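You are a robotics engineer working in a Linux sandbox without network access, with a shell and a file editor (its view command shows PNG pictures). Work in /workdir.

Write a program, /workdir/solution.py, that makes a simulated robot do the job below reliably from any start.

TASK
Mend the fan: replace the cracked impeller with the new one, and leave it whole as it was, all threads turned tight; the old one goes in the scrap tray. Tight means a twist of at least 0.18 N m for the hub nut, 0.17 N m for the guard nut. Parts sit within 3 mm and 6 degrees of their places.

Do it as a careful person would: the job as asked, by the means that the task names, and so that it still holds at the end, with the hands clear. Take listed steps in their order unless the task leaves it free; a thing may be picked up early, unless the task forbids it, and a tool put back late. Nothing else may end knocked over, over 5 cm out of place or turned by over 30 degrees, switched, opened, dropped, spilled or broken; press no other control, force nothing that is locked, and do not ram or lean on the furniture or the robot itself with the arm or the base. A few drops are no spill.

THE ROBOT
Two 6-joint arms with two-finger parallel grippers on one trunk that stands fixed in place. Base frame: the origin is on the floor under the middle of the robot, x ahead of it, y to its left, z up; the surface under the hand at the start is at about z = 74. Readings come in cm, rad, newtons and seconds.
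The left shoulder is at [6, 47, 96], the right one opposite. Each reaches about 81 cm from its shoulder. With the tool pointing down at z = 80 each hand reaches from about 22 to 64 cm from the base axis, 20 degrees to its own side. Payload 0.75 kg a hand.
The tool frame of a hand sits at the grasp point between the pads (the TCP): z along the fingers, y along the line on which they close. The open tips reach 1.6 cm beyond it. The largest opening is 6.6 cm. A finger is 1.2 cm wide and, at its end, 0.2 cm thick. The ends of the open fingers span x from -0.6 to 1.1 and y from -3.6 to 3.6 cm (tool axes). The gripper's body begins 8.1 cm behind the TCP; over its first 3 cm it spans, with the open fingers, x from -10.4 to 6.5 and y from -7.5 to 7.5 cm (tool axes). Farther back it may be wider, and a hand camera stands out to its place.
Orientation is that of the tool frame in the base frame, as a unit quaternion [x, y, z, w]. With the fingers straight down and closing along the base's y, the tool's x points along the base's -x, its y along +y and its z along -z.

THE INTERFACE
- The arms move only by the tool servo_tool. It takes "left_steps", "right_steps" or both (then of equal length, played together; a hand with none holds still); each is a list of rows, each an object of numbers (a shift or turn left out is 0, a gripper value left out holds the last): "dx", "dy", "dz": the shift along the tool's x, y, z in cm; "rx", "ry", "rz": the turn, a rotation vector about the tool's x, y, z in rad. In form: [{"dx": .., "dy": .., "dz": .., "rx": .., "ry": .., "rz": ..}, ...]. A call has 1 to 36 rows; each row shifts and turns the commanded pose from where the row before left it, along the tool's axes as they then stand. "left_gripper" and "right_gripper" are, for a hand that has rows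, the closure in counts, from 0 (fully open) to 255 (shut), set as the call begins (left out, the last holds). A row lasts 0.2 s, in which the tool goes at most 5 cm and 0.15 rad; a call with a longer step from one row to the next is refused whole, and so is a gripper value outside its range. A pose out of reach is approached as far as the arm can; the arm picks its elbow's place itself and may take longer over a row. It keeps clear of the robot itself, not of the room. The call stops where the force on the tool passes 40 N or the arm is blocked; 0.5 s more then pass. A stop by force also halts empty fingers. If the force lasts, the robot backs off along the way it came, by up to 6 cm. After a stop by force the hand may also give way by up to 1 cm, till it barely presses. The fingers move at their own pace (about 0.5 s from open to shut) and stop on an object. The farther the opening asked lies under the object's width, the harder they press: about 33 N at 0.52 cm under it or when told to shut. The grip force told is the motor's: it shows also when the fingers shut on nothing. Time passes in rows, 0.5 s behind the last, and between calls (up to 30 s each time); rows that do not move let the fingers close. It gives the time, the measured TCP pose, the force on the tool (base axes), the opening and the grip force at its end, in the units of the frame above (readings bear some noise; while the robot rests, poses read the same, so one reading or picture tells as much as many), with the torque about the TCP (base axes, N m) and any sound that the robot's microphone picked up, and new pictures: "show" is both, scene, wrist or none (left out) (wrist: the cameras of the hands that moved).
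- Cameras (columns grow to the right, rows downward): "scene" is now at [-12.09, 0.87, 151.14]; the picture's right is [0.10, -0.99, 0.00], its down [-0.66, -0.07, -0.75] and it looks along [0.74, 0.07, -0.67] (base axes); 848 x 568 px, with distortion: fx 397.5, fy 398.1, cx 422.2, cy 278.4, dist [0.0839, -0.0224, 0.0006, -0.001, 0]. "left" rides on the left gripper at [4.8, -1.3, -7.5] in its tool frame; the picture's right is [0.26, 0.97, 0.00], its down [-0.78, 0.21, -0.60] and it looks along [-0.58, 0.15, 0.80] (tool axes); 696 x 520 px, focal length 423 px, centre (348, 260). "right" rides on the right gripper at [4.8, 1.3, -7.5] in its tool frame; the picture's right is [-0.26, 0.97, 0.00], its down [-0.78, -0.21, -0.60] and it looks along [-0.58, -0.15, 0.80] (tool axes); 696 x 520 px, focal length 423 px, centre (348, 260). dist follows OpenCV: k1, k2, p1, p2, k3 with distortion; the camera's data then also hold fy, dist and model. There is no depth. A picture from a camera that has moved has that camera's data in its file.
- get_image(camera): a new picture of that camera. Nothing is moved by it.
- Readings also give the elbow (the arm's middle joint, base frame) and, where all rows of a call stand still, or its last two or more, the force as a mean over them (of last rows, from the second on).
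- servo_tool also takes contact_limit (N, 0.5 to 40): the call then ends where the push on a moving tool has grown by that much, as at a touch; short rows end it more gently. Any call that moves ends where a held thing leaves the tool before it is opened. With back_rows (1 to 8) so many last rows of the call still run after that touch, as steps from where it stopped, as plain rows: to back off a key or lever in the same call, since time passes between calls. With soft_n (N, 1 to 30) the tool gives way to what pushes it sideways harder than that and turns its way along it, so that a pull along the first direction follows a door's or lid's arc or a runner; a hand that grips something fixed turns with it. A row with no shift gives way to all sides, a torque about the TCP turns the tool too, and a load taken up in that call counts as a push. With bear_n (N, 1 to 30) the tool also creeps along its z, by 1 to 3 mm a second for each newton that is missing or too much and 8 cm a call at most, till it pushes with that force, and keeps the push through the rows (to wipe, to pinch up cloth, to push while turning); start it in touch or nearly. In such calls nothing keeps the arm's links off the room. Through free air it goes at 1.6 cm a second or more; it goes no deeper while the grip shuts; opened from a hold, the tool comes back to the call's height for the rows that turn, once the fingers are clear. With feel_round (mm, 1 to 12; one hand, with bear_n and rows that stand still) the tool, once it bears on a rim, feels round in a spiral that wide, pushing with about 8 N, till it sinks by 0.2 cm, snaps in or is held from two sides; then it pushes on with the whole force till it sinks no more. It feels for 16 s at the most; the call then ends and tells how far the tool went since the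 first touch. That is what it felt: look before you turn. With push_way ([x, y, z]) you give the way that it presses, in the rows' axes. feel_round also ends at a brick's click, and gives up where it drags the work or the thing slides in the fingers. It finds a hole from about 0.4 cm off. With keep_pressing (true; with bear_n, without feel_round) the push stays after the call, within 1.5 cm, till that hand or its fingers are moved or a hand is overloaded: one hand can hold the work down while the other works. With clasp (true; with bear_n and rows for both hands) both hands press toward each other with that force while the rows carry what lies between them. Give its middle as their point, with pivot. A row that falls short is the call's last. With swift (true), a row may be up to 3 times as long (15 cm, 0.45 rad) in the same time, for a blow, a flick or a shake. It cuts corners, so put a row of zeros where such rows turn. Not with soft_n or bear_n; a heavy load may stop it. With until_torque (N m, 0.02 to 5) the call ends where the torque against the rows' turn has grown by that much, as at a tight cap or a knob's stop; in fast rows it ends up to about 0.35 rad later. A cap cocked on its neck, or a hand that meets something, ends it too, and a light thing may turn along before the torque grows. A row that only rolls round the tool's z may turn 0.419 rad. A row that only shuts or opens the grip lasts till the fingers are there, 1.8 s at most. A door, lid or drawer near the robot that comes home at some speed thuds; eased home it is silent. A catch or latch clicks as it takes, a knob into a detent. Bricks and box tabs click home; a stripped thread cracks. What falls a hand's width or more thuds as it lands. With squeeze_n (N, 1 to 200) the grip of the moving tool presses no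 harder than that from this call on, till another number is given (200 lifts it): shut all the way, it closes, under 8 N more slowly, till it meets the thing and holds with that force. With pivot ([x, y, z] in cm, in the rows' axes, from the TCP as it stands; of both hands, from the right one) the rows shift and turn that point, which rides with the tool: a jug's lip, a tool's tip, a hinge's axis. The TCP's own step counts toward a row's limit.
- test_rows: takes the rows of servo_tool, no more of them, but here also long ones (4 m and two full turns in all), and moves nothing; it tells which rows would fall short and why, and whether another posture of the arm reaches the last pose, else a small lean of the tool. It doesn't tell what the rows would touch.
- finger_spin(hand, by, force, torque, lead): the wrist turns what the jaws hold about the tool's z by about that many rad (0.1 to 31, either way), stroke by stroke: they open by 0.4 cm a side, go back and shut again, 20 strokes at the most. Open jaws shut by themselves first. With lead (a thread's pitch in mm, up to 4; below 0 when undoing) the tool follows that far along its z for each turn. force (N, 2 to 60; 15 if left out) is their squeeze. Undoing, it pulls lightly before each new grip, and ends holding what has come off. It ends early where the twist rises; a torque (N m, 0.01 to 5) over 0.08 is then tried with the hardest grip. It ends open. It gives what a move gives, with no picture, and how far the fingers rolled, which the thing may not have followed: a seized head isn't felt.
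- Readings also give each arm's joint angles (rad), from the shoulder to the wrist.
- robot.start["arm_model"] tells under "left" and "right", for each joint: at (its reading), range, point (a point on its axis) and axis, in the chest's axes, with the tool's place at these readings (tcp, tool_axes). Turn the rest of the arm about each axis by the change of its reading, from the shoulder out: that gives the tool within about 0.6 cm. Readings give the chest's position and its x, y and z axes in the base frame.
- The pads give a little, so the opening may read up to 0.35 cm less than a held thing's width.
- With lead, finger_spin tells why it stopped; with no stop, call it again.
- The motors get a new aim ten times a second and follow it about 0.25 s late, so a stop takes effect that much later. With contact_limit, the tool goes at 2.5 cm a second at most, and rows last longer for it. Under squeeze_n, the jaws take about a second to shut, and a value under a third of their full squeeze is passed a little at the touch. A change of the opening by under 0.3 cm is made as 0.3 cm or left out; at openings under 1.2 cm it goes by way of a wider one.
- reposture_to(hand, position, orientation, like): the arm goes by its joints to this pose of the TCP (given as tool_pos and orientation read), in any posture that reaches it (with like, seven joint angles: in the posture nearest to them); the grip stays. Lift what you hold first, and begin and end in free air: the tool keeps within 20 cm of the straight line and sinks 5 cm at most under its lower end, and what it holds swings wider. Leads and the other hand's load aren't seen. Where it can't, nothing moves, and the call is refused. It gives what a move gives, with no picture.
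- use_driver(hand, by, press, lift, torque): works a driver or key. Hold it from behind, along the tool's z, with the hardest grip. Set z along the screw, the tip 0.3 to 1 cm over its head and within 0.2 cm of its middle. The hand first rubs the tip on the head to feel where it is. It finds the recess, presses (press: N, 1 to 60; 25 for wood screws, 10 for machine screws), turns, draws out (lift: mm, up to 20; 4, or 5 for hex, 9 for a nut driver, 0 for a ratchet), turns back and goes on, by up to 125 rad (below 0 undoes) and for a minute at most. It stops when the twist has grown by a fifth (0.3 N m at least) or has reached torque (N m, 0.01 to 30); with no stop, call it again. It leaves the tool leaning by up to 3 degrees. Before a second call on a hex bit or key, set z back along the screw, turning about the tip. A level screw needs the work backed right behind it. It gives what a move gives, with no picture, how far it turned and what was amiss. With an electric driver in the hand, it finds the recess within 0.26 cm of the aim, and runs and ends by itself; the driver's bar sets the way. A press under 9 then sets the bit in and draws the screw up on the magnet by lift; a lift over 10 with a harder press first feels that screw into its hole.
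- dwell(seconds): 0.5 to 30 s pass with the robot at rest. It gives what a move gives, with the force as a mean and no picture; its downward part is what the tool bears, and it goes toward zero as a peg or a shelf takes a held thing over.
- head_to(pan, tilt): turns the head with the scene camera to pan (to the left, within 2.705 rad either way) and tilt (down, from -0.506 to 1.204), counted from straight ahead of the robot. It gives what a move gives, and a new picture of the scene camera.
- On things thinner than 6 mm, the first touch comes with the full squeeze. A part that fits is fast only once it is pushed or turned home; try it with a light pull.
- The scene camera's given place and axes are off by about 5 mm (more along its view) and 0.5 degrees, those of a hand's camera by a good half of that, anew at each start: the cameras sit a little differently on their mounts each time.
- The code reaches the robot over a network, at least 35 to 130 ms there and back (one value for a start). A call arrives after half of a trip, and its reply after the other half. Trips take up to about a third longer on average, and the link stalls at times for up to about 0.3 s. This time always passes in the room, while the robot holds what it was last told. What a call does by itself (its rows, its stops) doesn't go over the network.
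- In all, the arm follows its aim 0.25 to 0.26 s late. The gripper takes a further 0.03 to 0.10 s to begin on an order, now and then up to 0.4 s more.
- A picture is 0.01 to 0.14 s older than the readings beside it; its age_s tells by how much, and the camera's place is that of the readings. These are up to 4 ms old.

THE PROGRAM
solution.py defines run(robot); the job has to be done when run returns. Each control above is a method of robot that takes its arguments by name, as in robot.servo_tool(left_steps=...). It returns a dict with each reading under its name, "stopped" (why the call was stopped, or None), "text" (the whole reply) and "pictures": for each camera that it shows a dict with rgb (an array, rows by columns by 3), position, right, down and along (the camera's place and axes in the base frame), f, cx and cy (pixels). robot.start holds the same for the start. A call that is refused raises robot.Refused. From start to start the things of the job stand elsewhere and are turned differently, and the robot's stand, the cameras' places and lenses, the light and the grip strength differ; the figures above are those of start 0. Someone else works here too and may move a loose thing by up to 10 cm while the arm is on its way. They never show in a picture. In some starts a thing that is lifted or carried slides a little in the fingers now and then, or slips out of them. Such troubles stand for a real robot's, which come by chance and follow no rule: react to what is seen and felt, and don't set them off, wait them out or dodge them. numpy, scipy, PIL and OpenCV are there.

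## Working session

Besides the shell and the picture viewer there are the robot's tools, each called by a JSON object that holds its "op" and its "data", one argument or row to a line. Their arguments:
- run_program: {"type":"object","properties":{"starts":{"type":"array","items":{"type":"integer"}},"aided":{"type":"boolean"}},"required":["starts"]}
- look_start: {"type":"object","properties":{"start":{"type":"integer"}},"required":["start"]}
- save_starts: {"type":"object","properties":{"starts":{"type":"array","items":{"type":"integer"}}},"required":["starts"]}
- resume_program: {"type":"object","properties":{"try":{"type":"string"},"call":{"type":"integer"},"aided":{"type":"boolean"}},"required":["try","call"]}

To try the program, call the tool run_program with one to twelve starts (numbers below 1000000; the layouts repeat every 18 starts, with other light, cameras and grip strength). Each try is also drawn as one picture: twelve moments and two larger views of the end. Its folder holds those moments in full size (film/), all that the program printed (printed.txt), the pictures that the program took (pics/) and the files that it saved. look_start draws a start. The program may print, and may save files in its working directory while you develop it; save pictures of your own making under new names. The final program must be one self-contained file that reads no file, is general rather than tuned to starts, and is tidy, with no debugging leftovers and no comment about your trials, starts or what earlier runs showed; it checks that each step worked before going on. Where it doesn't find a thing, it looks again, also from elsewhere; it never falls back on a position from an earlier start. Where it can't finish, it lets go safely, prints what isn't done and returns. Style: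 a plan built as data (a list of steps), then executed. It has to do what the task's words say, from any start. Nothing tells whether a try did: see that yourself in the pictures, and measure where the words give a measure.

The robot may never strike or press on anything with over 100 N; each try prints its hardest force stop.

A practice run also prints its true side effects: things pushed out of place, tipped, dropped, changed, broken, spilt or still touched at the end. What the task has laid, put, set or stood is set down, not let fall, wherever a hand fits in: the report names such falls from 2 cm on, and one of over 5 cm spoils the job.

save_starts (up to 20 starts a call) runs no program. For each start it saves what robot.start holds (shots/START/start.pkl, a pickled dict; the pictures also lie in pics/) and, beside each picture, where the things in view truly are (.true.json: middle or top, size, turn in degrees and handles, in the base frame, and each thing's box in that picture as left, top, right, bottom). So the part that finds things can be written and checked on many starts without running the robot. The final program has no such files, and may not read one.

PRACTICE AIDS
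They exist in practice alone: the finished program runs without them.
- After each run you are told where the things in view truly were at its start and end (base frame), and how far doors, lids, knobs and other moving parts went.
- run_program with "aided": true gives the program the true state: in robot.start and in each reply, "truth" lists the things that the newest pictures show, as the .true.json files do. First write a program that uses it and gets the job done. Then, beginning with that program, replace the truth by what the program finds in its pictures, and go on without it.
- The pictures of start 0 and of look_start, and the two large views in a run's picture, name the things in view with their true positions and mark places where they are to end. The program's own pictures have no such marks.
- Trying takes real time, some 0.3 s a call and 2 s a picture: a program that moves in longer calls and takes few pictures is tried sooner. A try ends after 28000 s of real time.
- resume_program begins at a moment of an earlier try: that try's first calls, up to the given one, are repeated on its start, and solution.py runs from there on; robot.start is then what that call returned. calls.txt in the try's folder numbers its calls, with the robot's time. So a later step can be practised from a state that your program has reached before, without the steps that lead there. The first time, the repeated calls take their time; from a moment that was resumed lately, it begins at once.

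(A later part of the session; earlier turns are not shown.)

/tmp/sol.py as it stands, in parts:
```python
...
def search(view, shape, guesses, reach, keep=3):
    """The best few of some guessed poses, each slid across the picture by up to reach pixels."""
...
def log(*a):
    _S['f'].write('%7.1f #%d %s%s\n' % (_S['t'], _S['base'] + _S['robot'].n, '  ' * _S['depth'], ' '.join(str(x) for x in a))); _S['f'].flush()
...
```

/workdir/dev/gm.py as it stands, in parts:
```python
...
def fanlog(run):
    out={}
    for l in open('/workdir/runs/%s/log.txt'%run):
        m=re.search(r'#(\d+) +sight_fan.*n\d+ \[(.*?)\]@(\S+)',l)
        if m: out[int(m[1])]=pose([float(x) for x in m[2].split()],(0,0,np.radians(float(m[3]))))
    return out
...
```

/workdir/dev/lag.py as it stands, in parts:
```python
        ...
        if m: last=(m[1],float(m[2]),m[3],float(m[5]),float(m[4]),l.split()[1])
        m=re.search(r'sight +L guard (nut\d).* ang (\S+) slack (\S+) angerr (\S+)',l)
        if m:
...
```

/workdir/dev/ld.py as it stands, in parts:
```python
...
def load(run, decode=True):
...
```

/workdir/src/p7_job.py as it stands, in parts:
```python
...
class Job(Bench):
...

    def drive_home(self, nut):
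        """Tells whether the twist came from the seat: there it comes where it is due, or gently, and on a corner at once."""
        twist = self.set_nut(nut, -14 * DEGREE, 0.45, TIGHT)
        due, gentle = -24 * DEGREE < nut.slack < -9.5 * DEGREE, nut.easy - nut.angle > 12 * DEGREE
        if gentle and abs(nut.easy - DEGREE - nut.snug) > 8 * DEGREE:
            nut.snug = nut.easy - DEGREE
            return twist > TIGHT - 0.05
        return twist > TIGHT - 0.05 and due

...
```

```bash
cd /workdir && sed -n '613,657p' runs/058_start31/log.txt | cut -c1-170; grep -n "sight  L guard nut1" runs/058_start31/log.txt | awk '{for(i=1;i<=NF;i++) if($i=="angerr") printf "%s:%s ", $1, $(i+1)}' | tr -d '\n' | cut -c1-1500
```

```text
 2231.0 #1535     unscrew  guard nut1 
 2231.0 #1535       straddle  guard nut1 2.88 
 2233.0 #1536         travel L [36.48 23.31 90.61]@-23 93.52 3.20  = p [36.64 22.8  91.83] F [0.5 0.1 0.9] w 3.21
 2233.0 #1537         sight_fan  L 45 turns=(-0.05,0,0.05) = sup 0.69 n218 [33.44 13.91 73.63]@-43 tilt 1.6 true [34.0, 13.0] y-40.0 t0
 2233.0 #1537         centre  L guard nut1 2.70 0.20 2.88 
 2239.3 #1539           settle L [35.83 23.16 88.98]@-24 0.20  = miss [ 0.21 -0.07  0.01] lag [ 0.17 -0.52 -0.37]
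 2239.3 #1540           sight  L guard nut1  = sup 0.86 n36 [35.74 23.13 84.51]@-20 ang -1897 slack 280 angerr 0 true [35.7, 22.8, 85.8] y-107.0 t0 off [0.26 0.11 4.45]
 2242.5 #1541           settle L [35.85 23.   88.97]@-25 0.20  = miss [ 0.05 -0.15  0.12] lag [ 0.21 -0.67 -0.26]
 2242.5 #1542           sight  L guard nut1  = sup 0.83 n36 [35.72 23.17 84.49]@-20 ang -1897 slack 280 angerr 0 true [35.7, 22.8, 85.8] y-107.0 t0 off [0.03 0.11 4.36]
 2242.5 #1542         centre  L guard nut1 1.42 0.15 2.88 
 2248.7 #1544           settle L [35.83 23.05 87.66]@-25 0.15  = miss [ 0.01 -0.05  0.21] lag [ 0.13 -0.54 -0.27]
 2248.7 #1545           sight  L guard nut1  = sup 0.83 n34 [35.75 23.11 84.51]@-20 ang -1897 slack 280 angerr 0 true [35.7, 22.8, 85.8] y-107.0 t0 off [-0.    0.07  2.94
 2254.9 #1547           settle L [35.84 23.   87.69]@-25 0.15  = miss [-0.03 -0.03 -0.05] lag [ 0.14 -0.61 -0.17]
 2254.9 #1548           sight  L guard nut1  = sup 0.81 n36 [35.75 23.14 84.49]@-20 ang -1897 slack 280 angerr 0 true [35.7, 22.8, 85.8] y-107.0 t0 off [-0.09  0.01  3.26
 2254.9 #1548       spin_to  guard nut1 1.59 
 2259.3 #1549         stroke  guard nut1 5.75 True  = tw 0.09 ang -1568 slack 610 F [ 1.4 -0.5 -2.9]
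 2259.3 #1549         regrip  guard nut1 2.88 
 2263.3 #1550           centre  L guard nut1 1.33 0.22 2.88 there=True
 2263.3 #1551             sight  L guard nut1  = sup 0.79 n36 [35.76 23.12 84.61]@-51 ang -1568 slack 609 angerr -1 true [35.7, 22.8, 85.9] y-137.0 t0 off [-0.21 -0.06  3
 2267.5 #1552         stroke  guard nut1 5.76 True  = tw 0.05 ang -1240 slack 938 F [ 2.5 -1.   0.9]
 2267.5 #1552         regrip  guard nut1 2.88 
 2271.7 #1553           centre  L guard nut1 1.25 0.22 2.88 there=True
 2271.7 #1554             sight  L guard nut1  = sup 0.83 n36 [35.74 23.12 84.71]@-81 ang -1238 slack 939 angerr 1 true [35.7, 22.8, 86.0] y-169.0 t0 off [-0.16 -0.03  3.
 2275.9 #1555         stroke  guard nut1 5.76 True  = tw 0.05 ang -910 slack 1267 F [ 2.5 -0.4  1.2]
 2275.9 #1555         regrip  guard nut1 2.88 
 2279.8 #1556           centre  L guard nut1 1.25 0.22 2.88 there=True
 2279.8 #1557             sight  L guard nut1  = sup 0.83 n36 [35.72 23.13 84.81]@-113 ang -910 slack 1267 angerr 0 true [35.7, 22.8, 86.0] y160.0 t0 off [-0.23  0.04  3.
 2284.0 #1558         stroke  guard nut1 5.76 True  = tw 0.01 ang -582 slack 1596 F [ 2.9 -2.5 -1.2]
 2284.0 #1558         regrip  guard nut1 2.88 
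 2288.0 #1559           centre  L guard nut1 1.25 0.22 2.88 there=True
 2288.0 #1560             sight  L guard nut1  = sup 0.76 n36 [35.76 23.16 84.89]@-143 ang -580 slack 1597 angerr 1 true [35.7, 22.8, 86.1] y129.0 t0 off [-0.26 -0.05  3.
 2292.1 #1561         stroke  guard nut1 5.76 True  = tw 0.03 ang -251 slack 1926 F [ 0.  -0.4  1.4]
 2292.1 #1561         regrip  guard nut1 2.88 
 2296.1 #1562           centre  L guard nut1 1.25 0.22 2.88 there=True
 2296.1 #1563             sight  L guard nut1  = sup 0.85 n36 [35.73 23.12 84.98]@-175 ang -252 slack 1925 angerr 0 true [35.7, 22.8, 86.2] y98.0 t0 off [-0.15  0.    3.1
 2300.3 #1564         stroke  guard nut1 5.76 True  = tw 0.03 ang 77 slack 2254 F [ 0.1 -0.7  3.1]
 2300.3 #1564         regrip  guard nut1 2.88 
 2304.2 #1565           centre  L guard nut1 1.25 0.22 2.88 there=True
 2304.2 #1566             sight  L guard nut1  = sup 0.84 n36 [35.69 23.16 85.03]@154 ang 77 slack 2254 angerr 0 true [35.7, 22.8, 86.3] y67.0 t0 off [-0.3  -0.06  3.12]
 2305.6 #1567         stroke  guard nut1 0.24 True  = tw 0.01 ang 89 slack 2266 F [ 0.8 -0.4  4.1]
 2305.6 #1567       lift  L guard nut1 2.40 0.30 6 
 2311.9 #1575         pull L 2.40 0.30 6 [ 0.02 -0.04  1.  ]  = False p [35.71 23.23 89.54] F [-0.8  1.3 -1.7] w 2.31
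 2311.9 #1576         sight_load  L  = sup 0.88 n26 held [-0.35 -0.01  3.2 ]@179 tilt 4.2 w 2.31
 2311.9 #1576       = True
 2311.9 #1576     screw_on  1 
48::1 51::0 64::1 384::0 387::0 413::-1 416::-1 424::0 427::-0 440::-0 619::0 621::0 624::0 626::0 631::-1 635::1 639::0 643::1 647::0 651::0 688::-40 690::-40 692::-40 696::-40 700::-40 704::-40 707::-40 875::-39 878::-39 891::-39 916::-40 1025::-40 1028::-40 1037::-40 1039::-40 1042::-40 1112::-40 1115::-40 1117::-40 1129::-40 1237::-40 1240::-41 1274::-40 1345::-38 1348::-38 1350::-38 1396::-39 1399::-39 1401::-39 1403::-39 1406::-39 1480::-39 1483::-39 1485::-39 1487::-39 1528::-39 1541::-39 1544::-39 1546::-39 1551::-39 1553::-38 1557::-39 1561::-39 1565::-39 1569::-39 1573::-39 1610::-40 1612::-40 1616::-40 1620::-40 1624::-40 1627::-41 1693::-40 1695::-40 1697::-40 1700::-40 1714::-40 1738::-39 1850::-40 1853::-40 1861::-39 1863::-39 1865::-39 1868::-40 
```

```bash
cd /workdir && cat src/p4_hand.py; cat runs/058_start31/calls.txt | sed -n '2522,2536p' | cut -c1-220
```

```text
# ---------------------------------------------------------------- an arm with its hand

JOINTS = [0, 1, 3, 4, 5, 6]                                  # the third reading is a dummy
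STICTION = np.array([6, -13, 10, 8, 8, 9]) * 1e-3            # rad that a joint trails by; signs keep the wiggle small
WIDEST = 6.6
ROLL_LIMIT = 2.88


class Trouble(Exception):
    """A step didn't work."""


class OutOfReach(Trouble):
    pass


def camera_pose(picture):
    return pose(picture["position"], np.stack([picture[axis] for axis in ("right", "down", "along")], 1))


class Hand:
    def __init__(self, robot, side):
        self.robot, self.side = robot, side
        model = robot.start["arm_model"][side]
        chest = pose(robot.start["chest position"], np.array(robot.start["chest axes"]).T)
        self.zero = np.array(model["at"])[JOINTS]
        self.points = apply(chest, np.array(model["point"])[JOINTS])
        self.axes = np.array(model["axis"])[JOINTS] @ chest[:3, :3].T
        self.axes /= np.linalg.norm(self.axes, axis=1)[:, None]
        self.rest = chest @ pose(model["tcp"], np.array(model["tool_axes"]).T)
        self.roll_sense = np.sign(self.axes[5] @ self.rest[:3, 2])
        self.shoulder = self.points[0, :2]
        self.read(robot.start)
        self.aim, self.lag = self.tool, np.zeros(6)
        self.load, self.held = None, None                    # the loose part in the fingers, and its pose in the tool's frame
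        self.mount = inverse(self.tool) @ camera_pose(robot.start["pictures"][side])

    def read(self, reply):
        side = self.side
        self.joints = np.array(reply[side + "_joint angles"])[JOINTS]
        self.tool = pose(reply[side + "_tool_pos"], Rotation.from_quat(reply[side + "_orientation"]).as_matrix())
        self.force, self.torque = np.array(reply[side + "_wrist_force"]), np.array(reply[side + "_torque"])
        self.opening, self.wrist = reply[side + "_opening"], self.roll_sense * self.joints[5]
        self.latest = None                                   # the picture taken since

    def forward(self, joints):
        """The tool's pose at these joint angles, and how it changes with each of them."""
        T, axes, points = np.eye(4), [], []
        for axis, point, angle in zip(self.axes, self.points, joints - self.zero):
            axes.append(T[:3, :3] @ axis)
            points.append(apply(T, point))
            T = T @ pose(point, axis * angle) @ pose(-point)
        T = T @ self.rest
        return T, np.r_[np.cross(axes, T[:3, 3] - points).T, np.transpose(axes)]

    def solve(self, T):
        """Joint angles for a pose of the tool."""
        joints = self.joints.copy()
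        for _ in range(60):
            now, slope = self.forward(joints)
            step = np.linalg.lstsq(slope, difference(T, now), rcond=None)[0]
            joints += step * min(1, 0.4 / (np.abs(step).max() + 1e-12))
            if np.abs(step).max() < 1e-5:
                joints[5] = wrap(joints[5])
                return joints
        raise OutOfReach("a place is out of the %s arm's reach" % self.side)

    def outward(self, T):
        way = np.r_[T[:2, 3] - self.shoulder, 0]
        return way / length(way)

    def reaches(self, T, spare=1.0):
        try:
            self.solve(pose(spare * self.outward(T)) @ T)
        except OutOfReach:
            return False
        return True

    def within_reach(self, T, spare=1.0):
        """T, drawn towards the shoulder as far as it has to be."""
        for _ in range(30):
            if self.reaches(T, spare):
                break
            T = pose(-self.outward(T)) @ T
        return T

    def roll_at(self, T):
        """The wrist's roll at a pose, counted about the tool's z."""
        return self.roll_sense * self.solve(self.within_reach(T, 0))[5]

    def rolled(self, T, roll):
        """The same place and lean as T, with the wrist at this roll."""
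        return T @ spin(roll - self.roll_at(T))

    def over(self, T, tips, roll=None, lean=None):
        """The tool on the z axis of pose T with its tips at some height.

        It is turned like T, or has the wrist at a roll, or leans outward with the camera on top.
        """
        tool = T @ pose((0, 0, tips))
        if lean is not None:
            out = self.outward(T)
            tool = tool @ spin(np.arctan2(out[1], out[0]) + 0.35 - heading(T))
        tool = tool @ DOWNWARD @ tip(lean or 0) @ pose((0, 0, -FINGER_TIP))
        return tool if roll is None else self.rolled(tool, roll)

    def carrying(self, T, roll):
        """The upright tool's pose that puts its round load at T, turned so that the wrist is at this roll."""
        for _ in range(3):
            T = T @ spin(self.roll_at(T @ inverse(self.held)) - roll)
        return T @ inverse(self.held)

    def strain(self, T):
        """How ill a pose and the way down to it suit the arm: 0 if well, and endless if they can't be had."""
        try:
            joints = np.array([self.solve(P) for P in (pose(self.outward(T)) @ T, T, self.within_reach(lifted(T, 12)))])
        except OutOfReach:
            return np.inf
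        swivel, bend, roll = joints[:, 3:].T
        if np.abs(roll).max() > ROLL_LIMIT or np.ptp(roll) > 1.5 or np.abs(swivel).max() > 1.3 or bend.min() < 0.25 or bend.max() > 2.1:
            return np.inf
        return 2 * max(0.6 - bend.min(), 0)

    def lean_for(self, T, tips):
        """The least lean with which the tips get to this height over T."""
        for lean in np.arange(0, 0.66, 0.05):
            if self.reaches(self.over(T, tips, lean=lean), 1.5):
                return lean
        raise OutOfReach("a part lies out of the %s arm's reach" % self.side)

    def play(self, poses, width=None):
        """Runs the commanded pose through these poses, and sees to it that the arm isn't stopped and keeps its load."""
        for first in range(0, len(poses), 36):
            rows, aim = [], self.aim
            for T in poses[first:first + 36]:
                step, aim = inverse(aim) @ T, T
                rows.append(dict(zip(("dx", "dy", "dz", "rx", "ry", "rz"), map(float, np.r_[step[:3, 3], rotvec(step)]))))
            order = {self.side + "_steps": rows}
            if width is not None:
                order[self.side + "_gripper"] = int(round(255 * (1 - width / WIDEST)))
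            reply = self.robot.servo_tool(**order)
            self.read(reply)
            self.aim = self.tool if reply["stopped"] else aim
            if self.load and (self.opening < 0.5 or "left the tool" in (reply["stopped"] or "")):
                part, self.load = self.load, None
                part.pose, part.astray = self.tool @ self.held, True
                raise Trouble("the %s slipped out of the fingers" % part.name)
            if reply["stopped"]:
                raise Trouble("the %s arm was stopped: %s" % (self.side, reply["stopped"]))

    def way(self, T, step=3.5, first=None):
        """Poses on the straight way from the commanded pose to T, the wrist rolling within its range."""
        first = self.aim if first is None else first
        rolls = self.roll_at(first), self.roll_at(T)
        start = first @ spin(-rolls[0])
        change = difference(T @ spin(-rolls[1]), start)
        turn = length(change[3:]) + abs(rolls[1] - rolls[0])
        count = int(np.ceil(max(length(change[:3]) / step, turn / 0.14, 1)))
        return [nudged(start, change * t) @ spin(np.interp(t, (0, 1), rolls)) for t in np.arange(1, count + 1) / count]

    def move(self, T, width=None):
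        self.play(self.way(nudged(T, self.lag)), width)

    def shift(self, by, step=3.5):
        self.play(self.way(pose(by) @ self.aim, step))

    def travel(self, T, height, width=None):
        """Goes to T by way of a safe height."""
        here, goal = nudged(self.aim, -self.lag), self.within_reach(T)
        stations = [self.within_reach(lifted(P, height - P[2, 3])) for P in (here, goal) if P[2, 3] < height - 0.5]
        poses = []
        for station in stations + [goal]:
            poses += self.way(nudged(station, self.lag), first=poses[-1] if poses else None)
        self.play(poses, width)

    def grip(self, width):
        self.play([self.aim], width)

    def roll(self, to, rise=0.0, width=None):
        """Rolls the wrist; with a width, the fingers go there first."""
        angle = to - self.roll_at(self.aim)
        count = int(np.ceil(abs(angle) / 0.41 + 1e-6))
        self.play([self.aim @ pose((0, 0, -rise * t), (0, 0, angle * t)) for t in np.arange(width is None, count + 1) / count], width)

    def settle(self, T, within=0.1, tries=2):
        """Brings the read pose to T: a dying wiggle frees the joints from their friction, and what is left is corrected."""
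        slope = self.forward(self.solve(T))[1]
        for _ in range(tries):
            goal = nudged(T, self.lag)
            self.play(self.way(goal) + [nudged(goal, slope @ STICTION * 1.5 * (1 - 0.08 * i) * (-1) ** i) for i in range(10)] + [goal])
            miss = difference(T, self.tool)
            self.lag = self.lag + miss
            if length(miss[:3]) < within and length(miss[3:]) < 0.012:
                break

    def wiggle(self):
        slope = self.forward(self.joints)[1]
        self.play([nudged(self.aim, slope @ STICTION * 1.3 * (1 - 0.08 * i) * (-1) ** i) for i in range(10)] + [self.aim])

    def run_up(self, T):
        """A step back from T, from which each joint comes in the way that it goes on turning when the tool sinks."""
        slope = self.forward(self.solve(T))[1]
        sinking = np.linalg.solve(slope, np.r_[-UP, 0, 0, 0])
        return -2.6 * slope @ (np.where(np.abs(sinking) > 0.001, np.sign(sinking), 1) * np.abs(STICTION))

    def poise(self, T, within=0.08, tries=3):
        """Brings the read pose to T so that the tool can sink from there without swerving."""
        back = self.run_up(T)
        for _ in range(tries):
            goal = nudged(T, self.lag)
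            self.play(self.way(nudged(goal, back)) + [nudged(goal, back * t) for t in (1, 0.75, 0.5, 0.25, 0)])
            miss = difference(T, self.tool)
            self.lag = self.lag + miss * (1 if length(miss[:3]) > 0.25 else 0.5)
            if length(miss[:2]) < within and abs(miss[2]) < 0.25:
                break

    def tap(self, T):
        """Lifts off and comes down gently on T, and a little farther; gives where the tool got to from T."""
        back, goal = self.run_up(T), nudged(T, self.lag)
        self.play([lifted(self.aim, z) for z in (1, 2, 2)] + [nudged(lifted(goal, 0.4), back * t) for t in (1, 1, 0.7, 0.4, 0.15, 0)]
                  + [lifted(goal, z) for z in np.linspace(0.22, -0.25, 5)])
        miss = difference(T, self.tool)
        self.lag = self.lag + 0.3 * miss * [1, 1, 0, 0, 0, 1]
        return -miss[:3]

    def lower(self, depth, step, force, down=-UP):
        """Sinks step by step until the tool bears on something; tells whether it does."""
        free = self.force[2]
        for _ in range(int(round(depth / step))):
            self.shift(step * down)
            if self.force[2] - free > force:
                return True
            free = min(free, (free + self.force[2]) / 2 + 0.5)
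        return False

    def pull(self, height, step, force, up=UP):
        """Rises step by step; if that takes force, it goes back and tells that the thing in the fingers is fast."""
        start = self.aim
        for _ in range(int(round(height / step))):
            self.shift(step * up, 0.4)
            if self.force[2] < -force:
                self.play(self.way(start, 0.4))
                return True
        return False

    def picture(self):
        if self.latest is None:
            self.latest = self.robot.get_image(camera=self.side)["pictures"][self.side]
        return self.latest

    def look(self):
        view = View(self.picture(), self.tool @ self.mount)
        mask_fingers(view, self.tool, self.opening)
        return view

    def look_past_load(self):
        view = self.look()
        for hull in self.load.hulls if self.load else ():
            view.mask(view.project(apply(self.tool @ self.held, hull)))
        return view

    def calibrate(self):
        """Finds where the camera sits on the hand, from the fingers' outlines at two openings."""
        sights = []
        for width in (WIDEST, 2.4):
            self.grip(width)
            sights.append((View(self.picture(), np.eye(4)), mounted(inverse(self.mount), fingers(self.opening))))
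        spread = (0.3, 0.3, 0.3, 0.006, 0.006, 0.006)
        starts = search(*sights[0], [pose((0, 0, z)) for z in (-0.5, -0.25, 0, 0.25, 0.5)], 45, keep=5)
        fit = best(refine(sights, T, spread, prior=np.eye(4)) for T in starts)
        if fit.support < 0.8:
            raise Trouble("the %s camera doesn't show the fingers clearly" % self.side)
        self.mount = self.mount @ inverse(fit.pose)


2522 3605.1 s servo_tool
2523 3605.4 s get_image
2524 3606.2 s servo_tool
2525 3607.0 s servo_tool
2526 3607.8 s servo_tool
2527 3608.6 s servo_tool
2528 3609.8 s servo_tool
2529 3613.8 s servo_tool
2530 3613.8 s get_image
2531 3617.0 s servo_tool
2532 3620.0 s servo_tool
2533 3620.1 s get_image
2534 3624.3 s servo_tool
2535 3628.3 s servo_tool
2536 3628.3 s get_image
```

```bash
cd /workdir && cat dev/rec.py; ls runs/058_start31 | head -30; ls runs/058_start31/pics | head -5;  ls runs/058_start31/pics | wc -l
```

```text
import pickle as _pk, cv2 as _cv, os as _os
class Recorder:
    """Development only: logs every call and reply."""
    def __init__(self, robot):
        self._r, self.start, self.Refused, self.n = robot, robot.start, robot.Refused, 0
        self.truth=robot.start.get('truth'); self._f = open('rec.pkl', 'wb'); self._put('start', {}, robot.start)
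        if len(robot.start.get('pictures') or {})<3:
            self.start=dict(robot.start); self.start['pictures']={c:self.get_image(camera=c)['pictures'][c] for c in ('left','right','scene')}
    def _put(self, name, kw, r):
        r = dict(r)
        if r.get('pictures'):
            r['pictures'] = {c: dict(p, rgb=_cv.imencode('.png', p['rgb'])[1]) for c, p in r['pictures'].items()}
        _pk.dump((name, kw, r), self._f); self._f.flush()
    def note(self, *a):
        _pk.dump(('note', a, {}), self._f); self._f.flush()
    def __getattr__(self, name):
        def call(**kw):
            r = getattr(self._r, name)(**kw); self.n += 1
            self._put(name, kw, r)
            if r.get('pictures'): self.truth=r.get('truth')
            return r
        return call
calls.txt
film
film.png
log.txt
pics
printed.txt
rec.pkl
solution.py
state_21_1432.pkl
state_21_2459.pkl
1000_left.json
1000_left.png
1015_left.json
1015_left.png
1017_left.json
716
```

```bash
cd /workdir && cat > dev/tr.py <<'E'
"""tr.py RUN FROM TO k : true yaw of guard nut k against the wrist, call by call (dev numbering, base from argv[5])"""
import pickle, sys, numpy as np
run, a, b, base = sys.argv[1], int(sys.argv[2]), int(sys.argv[3]), int(sys.argv[4])
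f = open('runs/%s/rec.pkl' % run, 'rb'); n = base - 1
while True:
    try: name, kw, r = pickle.load(f)
    except EOFError: break
    if name == 'note': continue
    n += 1
    if n < a: continue
    if n > b: break
    s = '%d %s t%.1f' % (n, name[:5], r['time_s'])
    if name == 'servo_tool':
        rows = kw['left_steps']; s += ' rows %d g%s rz %.2f dz %.2f' % (len(rows), kw.get('left_gripper'), sum(x['rz'] for x in rows), sum(x['dz'] for x in rows))
    s += ' wrist %.1f open %.2f grip %.1f z %.2f tz %.2f' % (np.degrees(r['left_joint angles'][6]), r['left_opening'], r['left_grip_force'], r['left_tool_pos'][2], r['left_torque'][2])
    if r.get('truth') and r.get('pictures'):
        p = np.array(r['left_tool_pos']); c = [t for t in r['truth'] if t['name'].endswith('guard nut')]
        if c:
            t = min(c, key=lambda t: np.linalg.norm(np.array(t['centre'][:2]) - p[:2])); s += ' TRUE %s y%s t%s' % (t['centre'], t['yaw'], t['tilt'])
    print(s)
E
python3 dev/tr.py 058_start31 1566 1608 926 | grep -v "rows 1 gNone rz -\?0.00"
```

```text
Traceback (most recent call last):
  File "/workdir/dev/tr.py", line 12, in <module>
    s = '%d %s t%.1f' % (n, name[:5], r['time_s'])
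                                      ~^^^^^^^^^^
KeyError: 'time_s'
```

```bash
cd /workdir && sed -i "s/r\['time_s'\])/r.get('time_s', 0))/; s/^    s += ' wrist/    if 'left_opening' in r: s += ' wrist/; s/p = np.array(r\['left_tool_pos'\]);/p = np.array(r['pictures']['left']['position']);/" dev/tr.py && python3 dev/tr.py 058_start31 1566 1608 926 | grep -v "rows 1 gNone rz -\?0.00" | cut -c1-150
```

```text
1566 get_i t0.0 TRUE [35.7, 22.8, 86.3] y67.0 t0
1567 servo t2305.6 rows 2 g255 rz -0.24 dz -0.00 wrist -152.5 open 2.31 grip 32.8 z 88.13 tz -0.01
1576 get_i t0.0 TRUE [35.4, 23.0, 87.7] y82.0 t2
1577 servo t2319.8 rows 36 gNone rz -4.78 dz -3.24 wrist 120.8 open 2.31 grip 32.9 z 93.11 tz -0.05
1578 servo t2321.6 rows 5 gNone rz -0.68 dz -0.04 wrist 160.0 open 2.31 grip 33.1 z 93.27 tz -0.02
1579 get_i t0.0 TRUE [35.7, 22.4, 91.5] y35.0 t2
1580 servo t2324.5 rows 10 gNone rz 0.47 dz 1.38 wrist 132.4 open 2.31 grip 32.6 z 92.65 tz -0.03
1581 servo t2326.4 rows 6 gNone rz -0.00 dz 0.66 wrist 132.2 open 2.31 grip 32.8 z 92.02 tz -0.03
1582 get_i t0.0 TRUE [35.7, 22.9, 90.1] y9.0 t2
1583 servo t2328.5 rows 6 gNone rz -0.00 dz 2.87 wrist 132.3 open 2.31 grip 33.0 z 89.10 tz -0.04
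1584 servo t2330.3 rows 6 gNone rz -0.00 dz -0.03 wrist 132.8 open 2.31 grip 32.6 z 89.03 tz -0.05
1585 servo t2332.0 rows 6 gNone rz -0.00 dz -0.06 wrist 132.3 open 2.31 grip 33.0 z 89.07 tz -0.04
1586 get_i t0.0 TRUE [35.9, 22.9, 87.2] y9.0 t2
1587 servo t2334.2 rows 6 gNone rz 0.01 dz 0.20 wrist 132.7 open 2.31 grip 33.1 z 89.00 tz -0.01
1595 servo t2343.1 rows 14 gNone rz -0.00 dz 0.11 wrist 132.5 open 2.31 grip 33.1 z 88.12 tz 0.03
1596 get_i t0.0 TRUE [35.7, 22.8, 86.3] y9.0 t0
1597 servo t2344.8 rows 5 gNone rz 1.73 dz 0.03 wrist 34.0 open 2.31 grip 32.8 z 88.09 tz 0.06
1598 get_i t0.0 TRUE [35.7, 22.8, 86.3] y-90.0 t0
1599 servo t2346.5 rows 5 gNone rz 1.73 dz 0.03 wrist -65.3 open 2.31 grip 32.8 z 88.05 tz 0.06
1600 get_i t0.0 TRUE [35.7, 22.8, 86.2] y171.0 t0
1601 servo t2348.2 rows 5 gNone rz 1.74 dz 0.03 wrist -164.9 open 2.31 grip 33.4 z 88.01 tz 0.01
1602 get_i t0.0 TRUE [35.7, 22.8, 86.2] y72.0 t0
1606 servo t2351.8 rows 3 gNone rz 0.00 dz 0.90 wrist -165.3 open 2.31 grip 33.9 z 88.01 tz 0.01
1607 servo t2355.8 rows 16 g131 rz -5.76 dz 0.04 wrist 163.7 open 3.21 grip 0.0 z 87.64 tz 0.00
1608 get_i t0.0 TRUE [35.4, 22.8, 86.2] y122.0 t0
```

```bash
cd /workdir && sed -n 1,75p src/p3_shapes.py; cat > dev/dh.py <<'E'
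"""dh.py RUN... : twist curves of each drive_home"""
import sys, re
for run in sys.argv[1:]:
    cur = None
    for line in open('runs/%s/log.txt' % run):
        if ' drive_home ' in line: cur = []; head = line.split()[-1]; depth = len(line[line.index('#'):].split(' ', 1)[1]) - len(line[line.index('#'):].split(' ', 1)[1].lstrip())
        elif cur is not None:
            m = re.search(r'stroke .* tw (\S+) ang \S+ slack (\S+)', line)
            if m and float(m[2]) < 20: cur.append('%s:%d' % (m[2], 100 * float(m[1])))
            m = re.search(r'angerr (\S+)', line)
            if m: err = m[1]
            if re.search(r'= (True|False)$', line): print(run[:3], head, 'err', err, ' '.join(cur[-16:]), line.split()[-1]); cur = None
E
python3 dev/dh.py 058_start31
```

```text
# ---------------------------------------------------------------- the parts, each upright on its own foot (cm)

class D:
    post_r = 9.9
    plate, plate_top = 10.95, 0.7
    nut_r, nut_neck, nut_head, nut_top, nut_seat, ridges = 1.22, 0.78, 1.05, 2.15, 10.6, 18
    ring_r = [3.0, 4.1, 5.2, 6.3, 7.4, 8.4]
    ring_z = [12.82, 12.82, 12.71, 12.375, 11.73, 10.64]
    wire, spoke = 0.14, 0.195
    knob_r, knob_foot, knob_top = 1.97, 12.48, 14.26
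    rim_in, rim_out, rim_top = 8.112, 8.427, 10.14
    lug_half, lug_end = 1.06, 10.77
    stud_r, stud_face, stud_top = 0.3, 0.205, 11.35
    hub_nut_r, hub_nut_neck, hub_nut_head, hub_nut_top, hub_seat = 1.474, 0.78, 1.08, 2.11, 9.91
    hub_r, hub_top, hub_foot, shaft_top = 2.15, 4.1, 5.8, 10.88
    hub_face, hub_side, bore = 1.953, 3.9, 0.437
    blade_r = [2.6, 5.0, 7.4, 7.37, 7.37, 7.37, 7.37, 6.4, 5.2]
    blade_a = [-0.177, -0.059, 0.0, -0.22, -0.44, -0.66, -0.889, -0.952, -1.022]
    blade_z = [2.07, 1.97, 1.89, 1.69, 1.32, 0.99, 0.65, 0.61, 0.54]
    eyelet_r, eyelet_top = 0.9, 10.56
    tray_x, tray_y, tray_floor, tray_belly, tray_top = 9.95, 9.2, 0.4, 1.3, 3.45


def post(k, z=0.0):
    return spin(k * THIRD) @ pose((D.post_r, 0, z))


def mounted(T, shape):
    back = inverse(T)
    return lambda eye: placed(T, shape(apply(back, eye)))


def together(*shapes):
    return lambda eye: joined([shape(eye) for shape in shapes])


def guard_nut(eye):
    return drum(eye, D.nut_r, D.nut_head, D.nut_top, 36, kind=BLUE, weight=2.0)


def hub_nut(eye):
    return drum(eye, D.hub_nut_r, D.hub_nut_head, D.hub_nut_top, 40, kind=RED, weight=2.0)


def stack(drums, kind):
    """The silhouette, from any side, of two cylinders (radius, bottom, top) on one axis."""
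    def shape(eye):
        parts = []
        for (r, bottom, top), other in zip(drums, drums[::-1]):
            edges = []
            for z, sense in ((bottom, -1), (top, 1)):
                rim = circle(r, z, 40, kind=kind)
                edges.append(only(rim._replace(outward=rim.outward + sense * UP), (rim.outward @ eye > r) != (sense * (eye[2] - z) > 0)))
                out = spin(np.arctan2(eye[1], eye[0]) + sense * np.arccos(r / max(r, length(eye[:2]))))[:3, 0]
                edges.append(line(r * out + bottom * UP, r * out + top * UP, 4, outward=out, kind=kind))
            edges = joined(edges)
            rays = edges.points[:, None] + np.linspace(-3, 3, 61)[:, None] * (edges.points - eye)[:, None] / length(eye)
            beyond = np.max([np.linalg.norm(rays[..., :2], axis=2) - other[0], other[1] - rays[..., 2], rays[..., 2] - other[2]], 0)
            parts.append(only(edges, beyond.min(1) > 0.03))
        return joined(parts)
    return shape


fallen_guard_nut = stack(((D.nut_r, D.nut_head, D.nut_top), (D.nut_neck, 0, D.nut_head)), BLUE)
fallen_hub_nut = stack(((D.hub_nut_r, D.hub_nut_head, D.hub_nut_top), (D.hub_nut_neck, 0, D.hub_nut_head)), RED)


def hub(eye):
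    face, side = circle(D.hub_face, D.hub_top, 36), circle(D.hub_r, D.hub_side, 36)
    return joined([face, only(side, side.outward @ eye > 0), circle(D.bore, D.hub_top, 16, kind=DARK, weight=2.0)])


def blade_corners():
    return np.c_[D.blade_r * np.cos(D.blade_a), D.blade_r * np.sin(D.blade_a), D.blade_z]

058 nut2 err 0 16:6 6:8 3:7 -1:14 -4:13 -7:22 -11:24 -14:25 -17:33 True
058 nut0 err 1 14:2 10:11 7:14 3:14 0:21 -3:26 -6:28 -9:28 -13:35 -14:38 True
058 nut0 err -0 7:10 3:19 -0:17 -4:21 -7:28 -10:26 -13:36 -14:33 True
058 nut1 err -40 7:7 4:10 0:11 -3:10 -7:2 -10:17 -13:37 -14:41 True
058 nut2 err -1 7:8 4:12 0:15 -3:18 -6:18 -9:26 -13:39 True
058 nut1 err -39 16:7 7:10 3:3 0:9 -4:2 -7:9 -11:3 -14:4 -18:4 -27:4 -36:14 -45:19 -48:28 -50:24 -53:34 True
058 nut0 err -0 7:10 4:10 0:14 -3:18 -7:20 -10:30 -12:36 -14:31 True
058 nut1 err -40 8:11 5:11 1:15 -3:14 -6:21 -9:42 -11:43 -12:51 True
058 nut2 err -1 11:7 8:5 5:16 2:13 -2:18 -5:19 -9:26 -12:40 -13:59 True
```

```bash
cd /workdir && python3 - <<'E'
import re, glob
import numpy as np
# offsets seen at each regrip (after the roll), first regrip after start_thread separately
first, other = [], []
for f in sorted(glob.glob('runs/05[3-8]_start*/log.txt')):
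    fresh = False; pend = False; last = {}
    for line in open(f):
        if ' start_thread  guard' in line: fresh = True
        if ' regrip  guard' in line: pend = True
        m = re.search(r'sight  L guard (nut\d).*angerr (\S+) .*off \[\s*(\S+)\s+(\S+)', line)
        if m:
            e = float(m[2])
            if pend:
                (first if fresh else other).append((np.hypot(float(m[3]), float(m[4])), e - (0 if fresh else last.get(m[1], e)), f[5:16]))
                pend = fresh = False
            last[m[1]] = e
for name, L in (('first', first), ('other', other)):
    o = np.array([x[0] for x in L]); e = np.array([x[1] for x in L])
    print(name, len(L), 'off pct', np.percentile(o, [50, 90, 99, 100]).round(2), 'jumps', [(round(a, 2), b, c) for a, b, c in L if abs(b) > 4])
E
```

```text
first 63 off pct [0.21 0.32 0.42 0.45] jumps [(np.float64(0.23), 60.0, '054_start26'), (np.float64(0.35), -20.0, '055_start31'), (np.float64(0.45), -40.0, '058_start31'), (np.float64(0.32), -40.0, '058_start31')]
other 692 off pct [0.13 0.25 0.36 0.45] jumps []
```

```bash
cd /workdir && python3 - <<'E'
import re, glob
import numpy as np
for f in sorted(glob.glob('runs/05[348]_start*/log.txt')):
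    base, seat, hub = [], [], []
    for line in open(f):
        m = re.search(r'stroke  guard nut\d (-0\.\d+) False  = tw (\S+) ang \S+ slack (\S+)', line)
        if m:
            s, t = float(m[3]), float(m[2])
            if 215 < s < 285: base.append(t)
            if -9 < s < 2 and t < 0.3: seat.append(t)
    if base: print(f[5:16], 'base %.3f sd %.3f n%d' % (np.median(base), np.std(base), len(base)), 'seat %.3f n%d' % (np.mean(seat or [0]), len(seat)))
E
```

```text
058_start31 base 0.060 sd 0.024 n117 seat 0.163 n26
```

```bash
cd /workdir && grep -h "stroke" runs/054_start33/log.txt | tail -4 | cut -c1-140; python3 - <<'E'
import re, glob
import numpy as np
for f in sorted(glob.glob('runs/05[348]_start*/log.txt')):
    base, seat, hub = [], [], []
    for line in open(f):
        m = re.search(r'stroke  guard nut\d (-0\.\d+).* = tw (\S+) ang \S+ slack (\S+)', line)
        if m:
            s, t = float(m[3]), float(m[2])
            if 150 < s < 285: base.append(t)
            if -9 < s < 2 and t < 0.3: seat.append(t)
    if base: print(f[5:16], 'base %.3f sd %.3f n%d' % (np.median(base), np.std([b for b in base if b < 0.15]), len(base)), 'seat %.3f n%d' % (np.mean(seat or [0]), len(seat)))
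E
```

```text
 2296.1 #1633         stroke  guard nut2 -0.06 False  = tw 0.44 ang -2228 slack 86 F [-1.1  1.5 -0.1]
 2318.2 #1647         stroke  guard nut2 0.16 False  = tw 0.06 ang -2216 slack 98 F [ 0.4 -0.8  0.2]
 2318.9 #1648         stroke  guard nut2 0.16 False  = tw 0.09 ang -2207 slack 107 F [ 0.2 -1.6  1.5]
 2319.7 #1649         stroke  guard nut2 0.05 False  = tw 0.05 ang -2204 slack 110 F [ 1.1 -2.6  1.5]
058_start31 base 0.060 sd 0.023 n206 seat 0.163 n26
```

```bash
cd /workdir && python3 - <<'E'
import re, glob
import numpy as np
for f in sorted(glob.glob('runs/05[348]_start*/log.txt')):
    base, seat, hub = [], [], []
    for line in open(f):
        m = re.search(r'stroke  guard nut\d (-0\.\d+).* = tw (\S+) ang \S+ slack (\S+)', line)
        if m:
            s, t = float(m[3]), float(m[2])
            if 20 < s < 285: base.append(t)
            if -9 < s < 2 and t < 0.3: seat.append(t)
    if base: print(f[5:16], 'base %.3f sd %.3f n%d' % (np.median(base), np.std([b for b in base if b < 0.15]), len(base)), 'seat %.3f n%d' % (np.mean(seat or [0]), len(seat)))
E
```

```text
053_start21 base 0.050 sd 0.025 n40 seat 0.179 n14
053_start22 base 0.060 sd 0.022 n40 seat 0.185 n15
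053_start24 base 0.050 sd 0.021 n40 seat 0.191 n11
053_start25 base 0.050 sd 0.025 n40 seat 0.198 n24
053_start30 base 0.050 sd 0.020 n39 seat 0.187 n19
054_start20 base 0.060 sd 0.019 n33 seat 0.000 n0
054_start23 base 0.050 sd 0.022 n41 seat 0.000 n0
054_start26 base 0.070 sd 0.025 n47 seat 0.000 n0
054_start27 base 0.060 sd 0.021 n45 seat 0.000 n0
054_start28 base 0.060 sd 0.026 n39 seat 0.191 n9
054_start29 base 0.070 sd 0.024 n36 seat 0.000 n0
054_start31 base 0.080 sd 0.025 n46 seat 0.000 n0
054_start32 base 0.060 sd 0.023 n42 seat 0.000 n0
054_start33 base 0.070 sd 0.030 n48 seat 0.000 n0
054_start34 base 0.070 sd 0.028 n46 seat 0.000 n0
054_start36 base 0.080 sd 0.020 n55 seat 0.000 n0
058_start31 base 0.060 sd 0.023 n332 seat 0.163 n26
```

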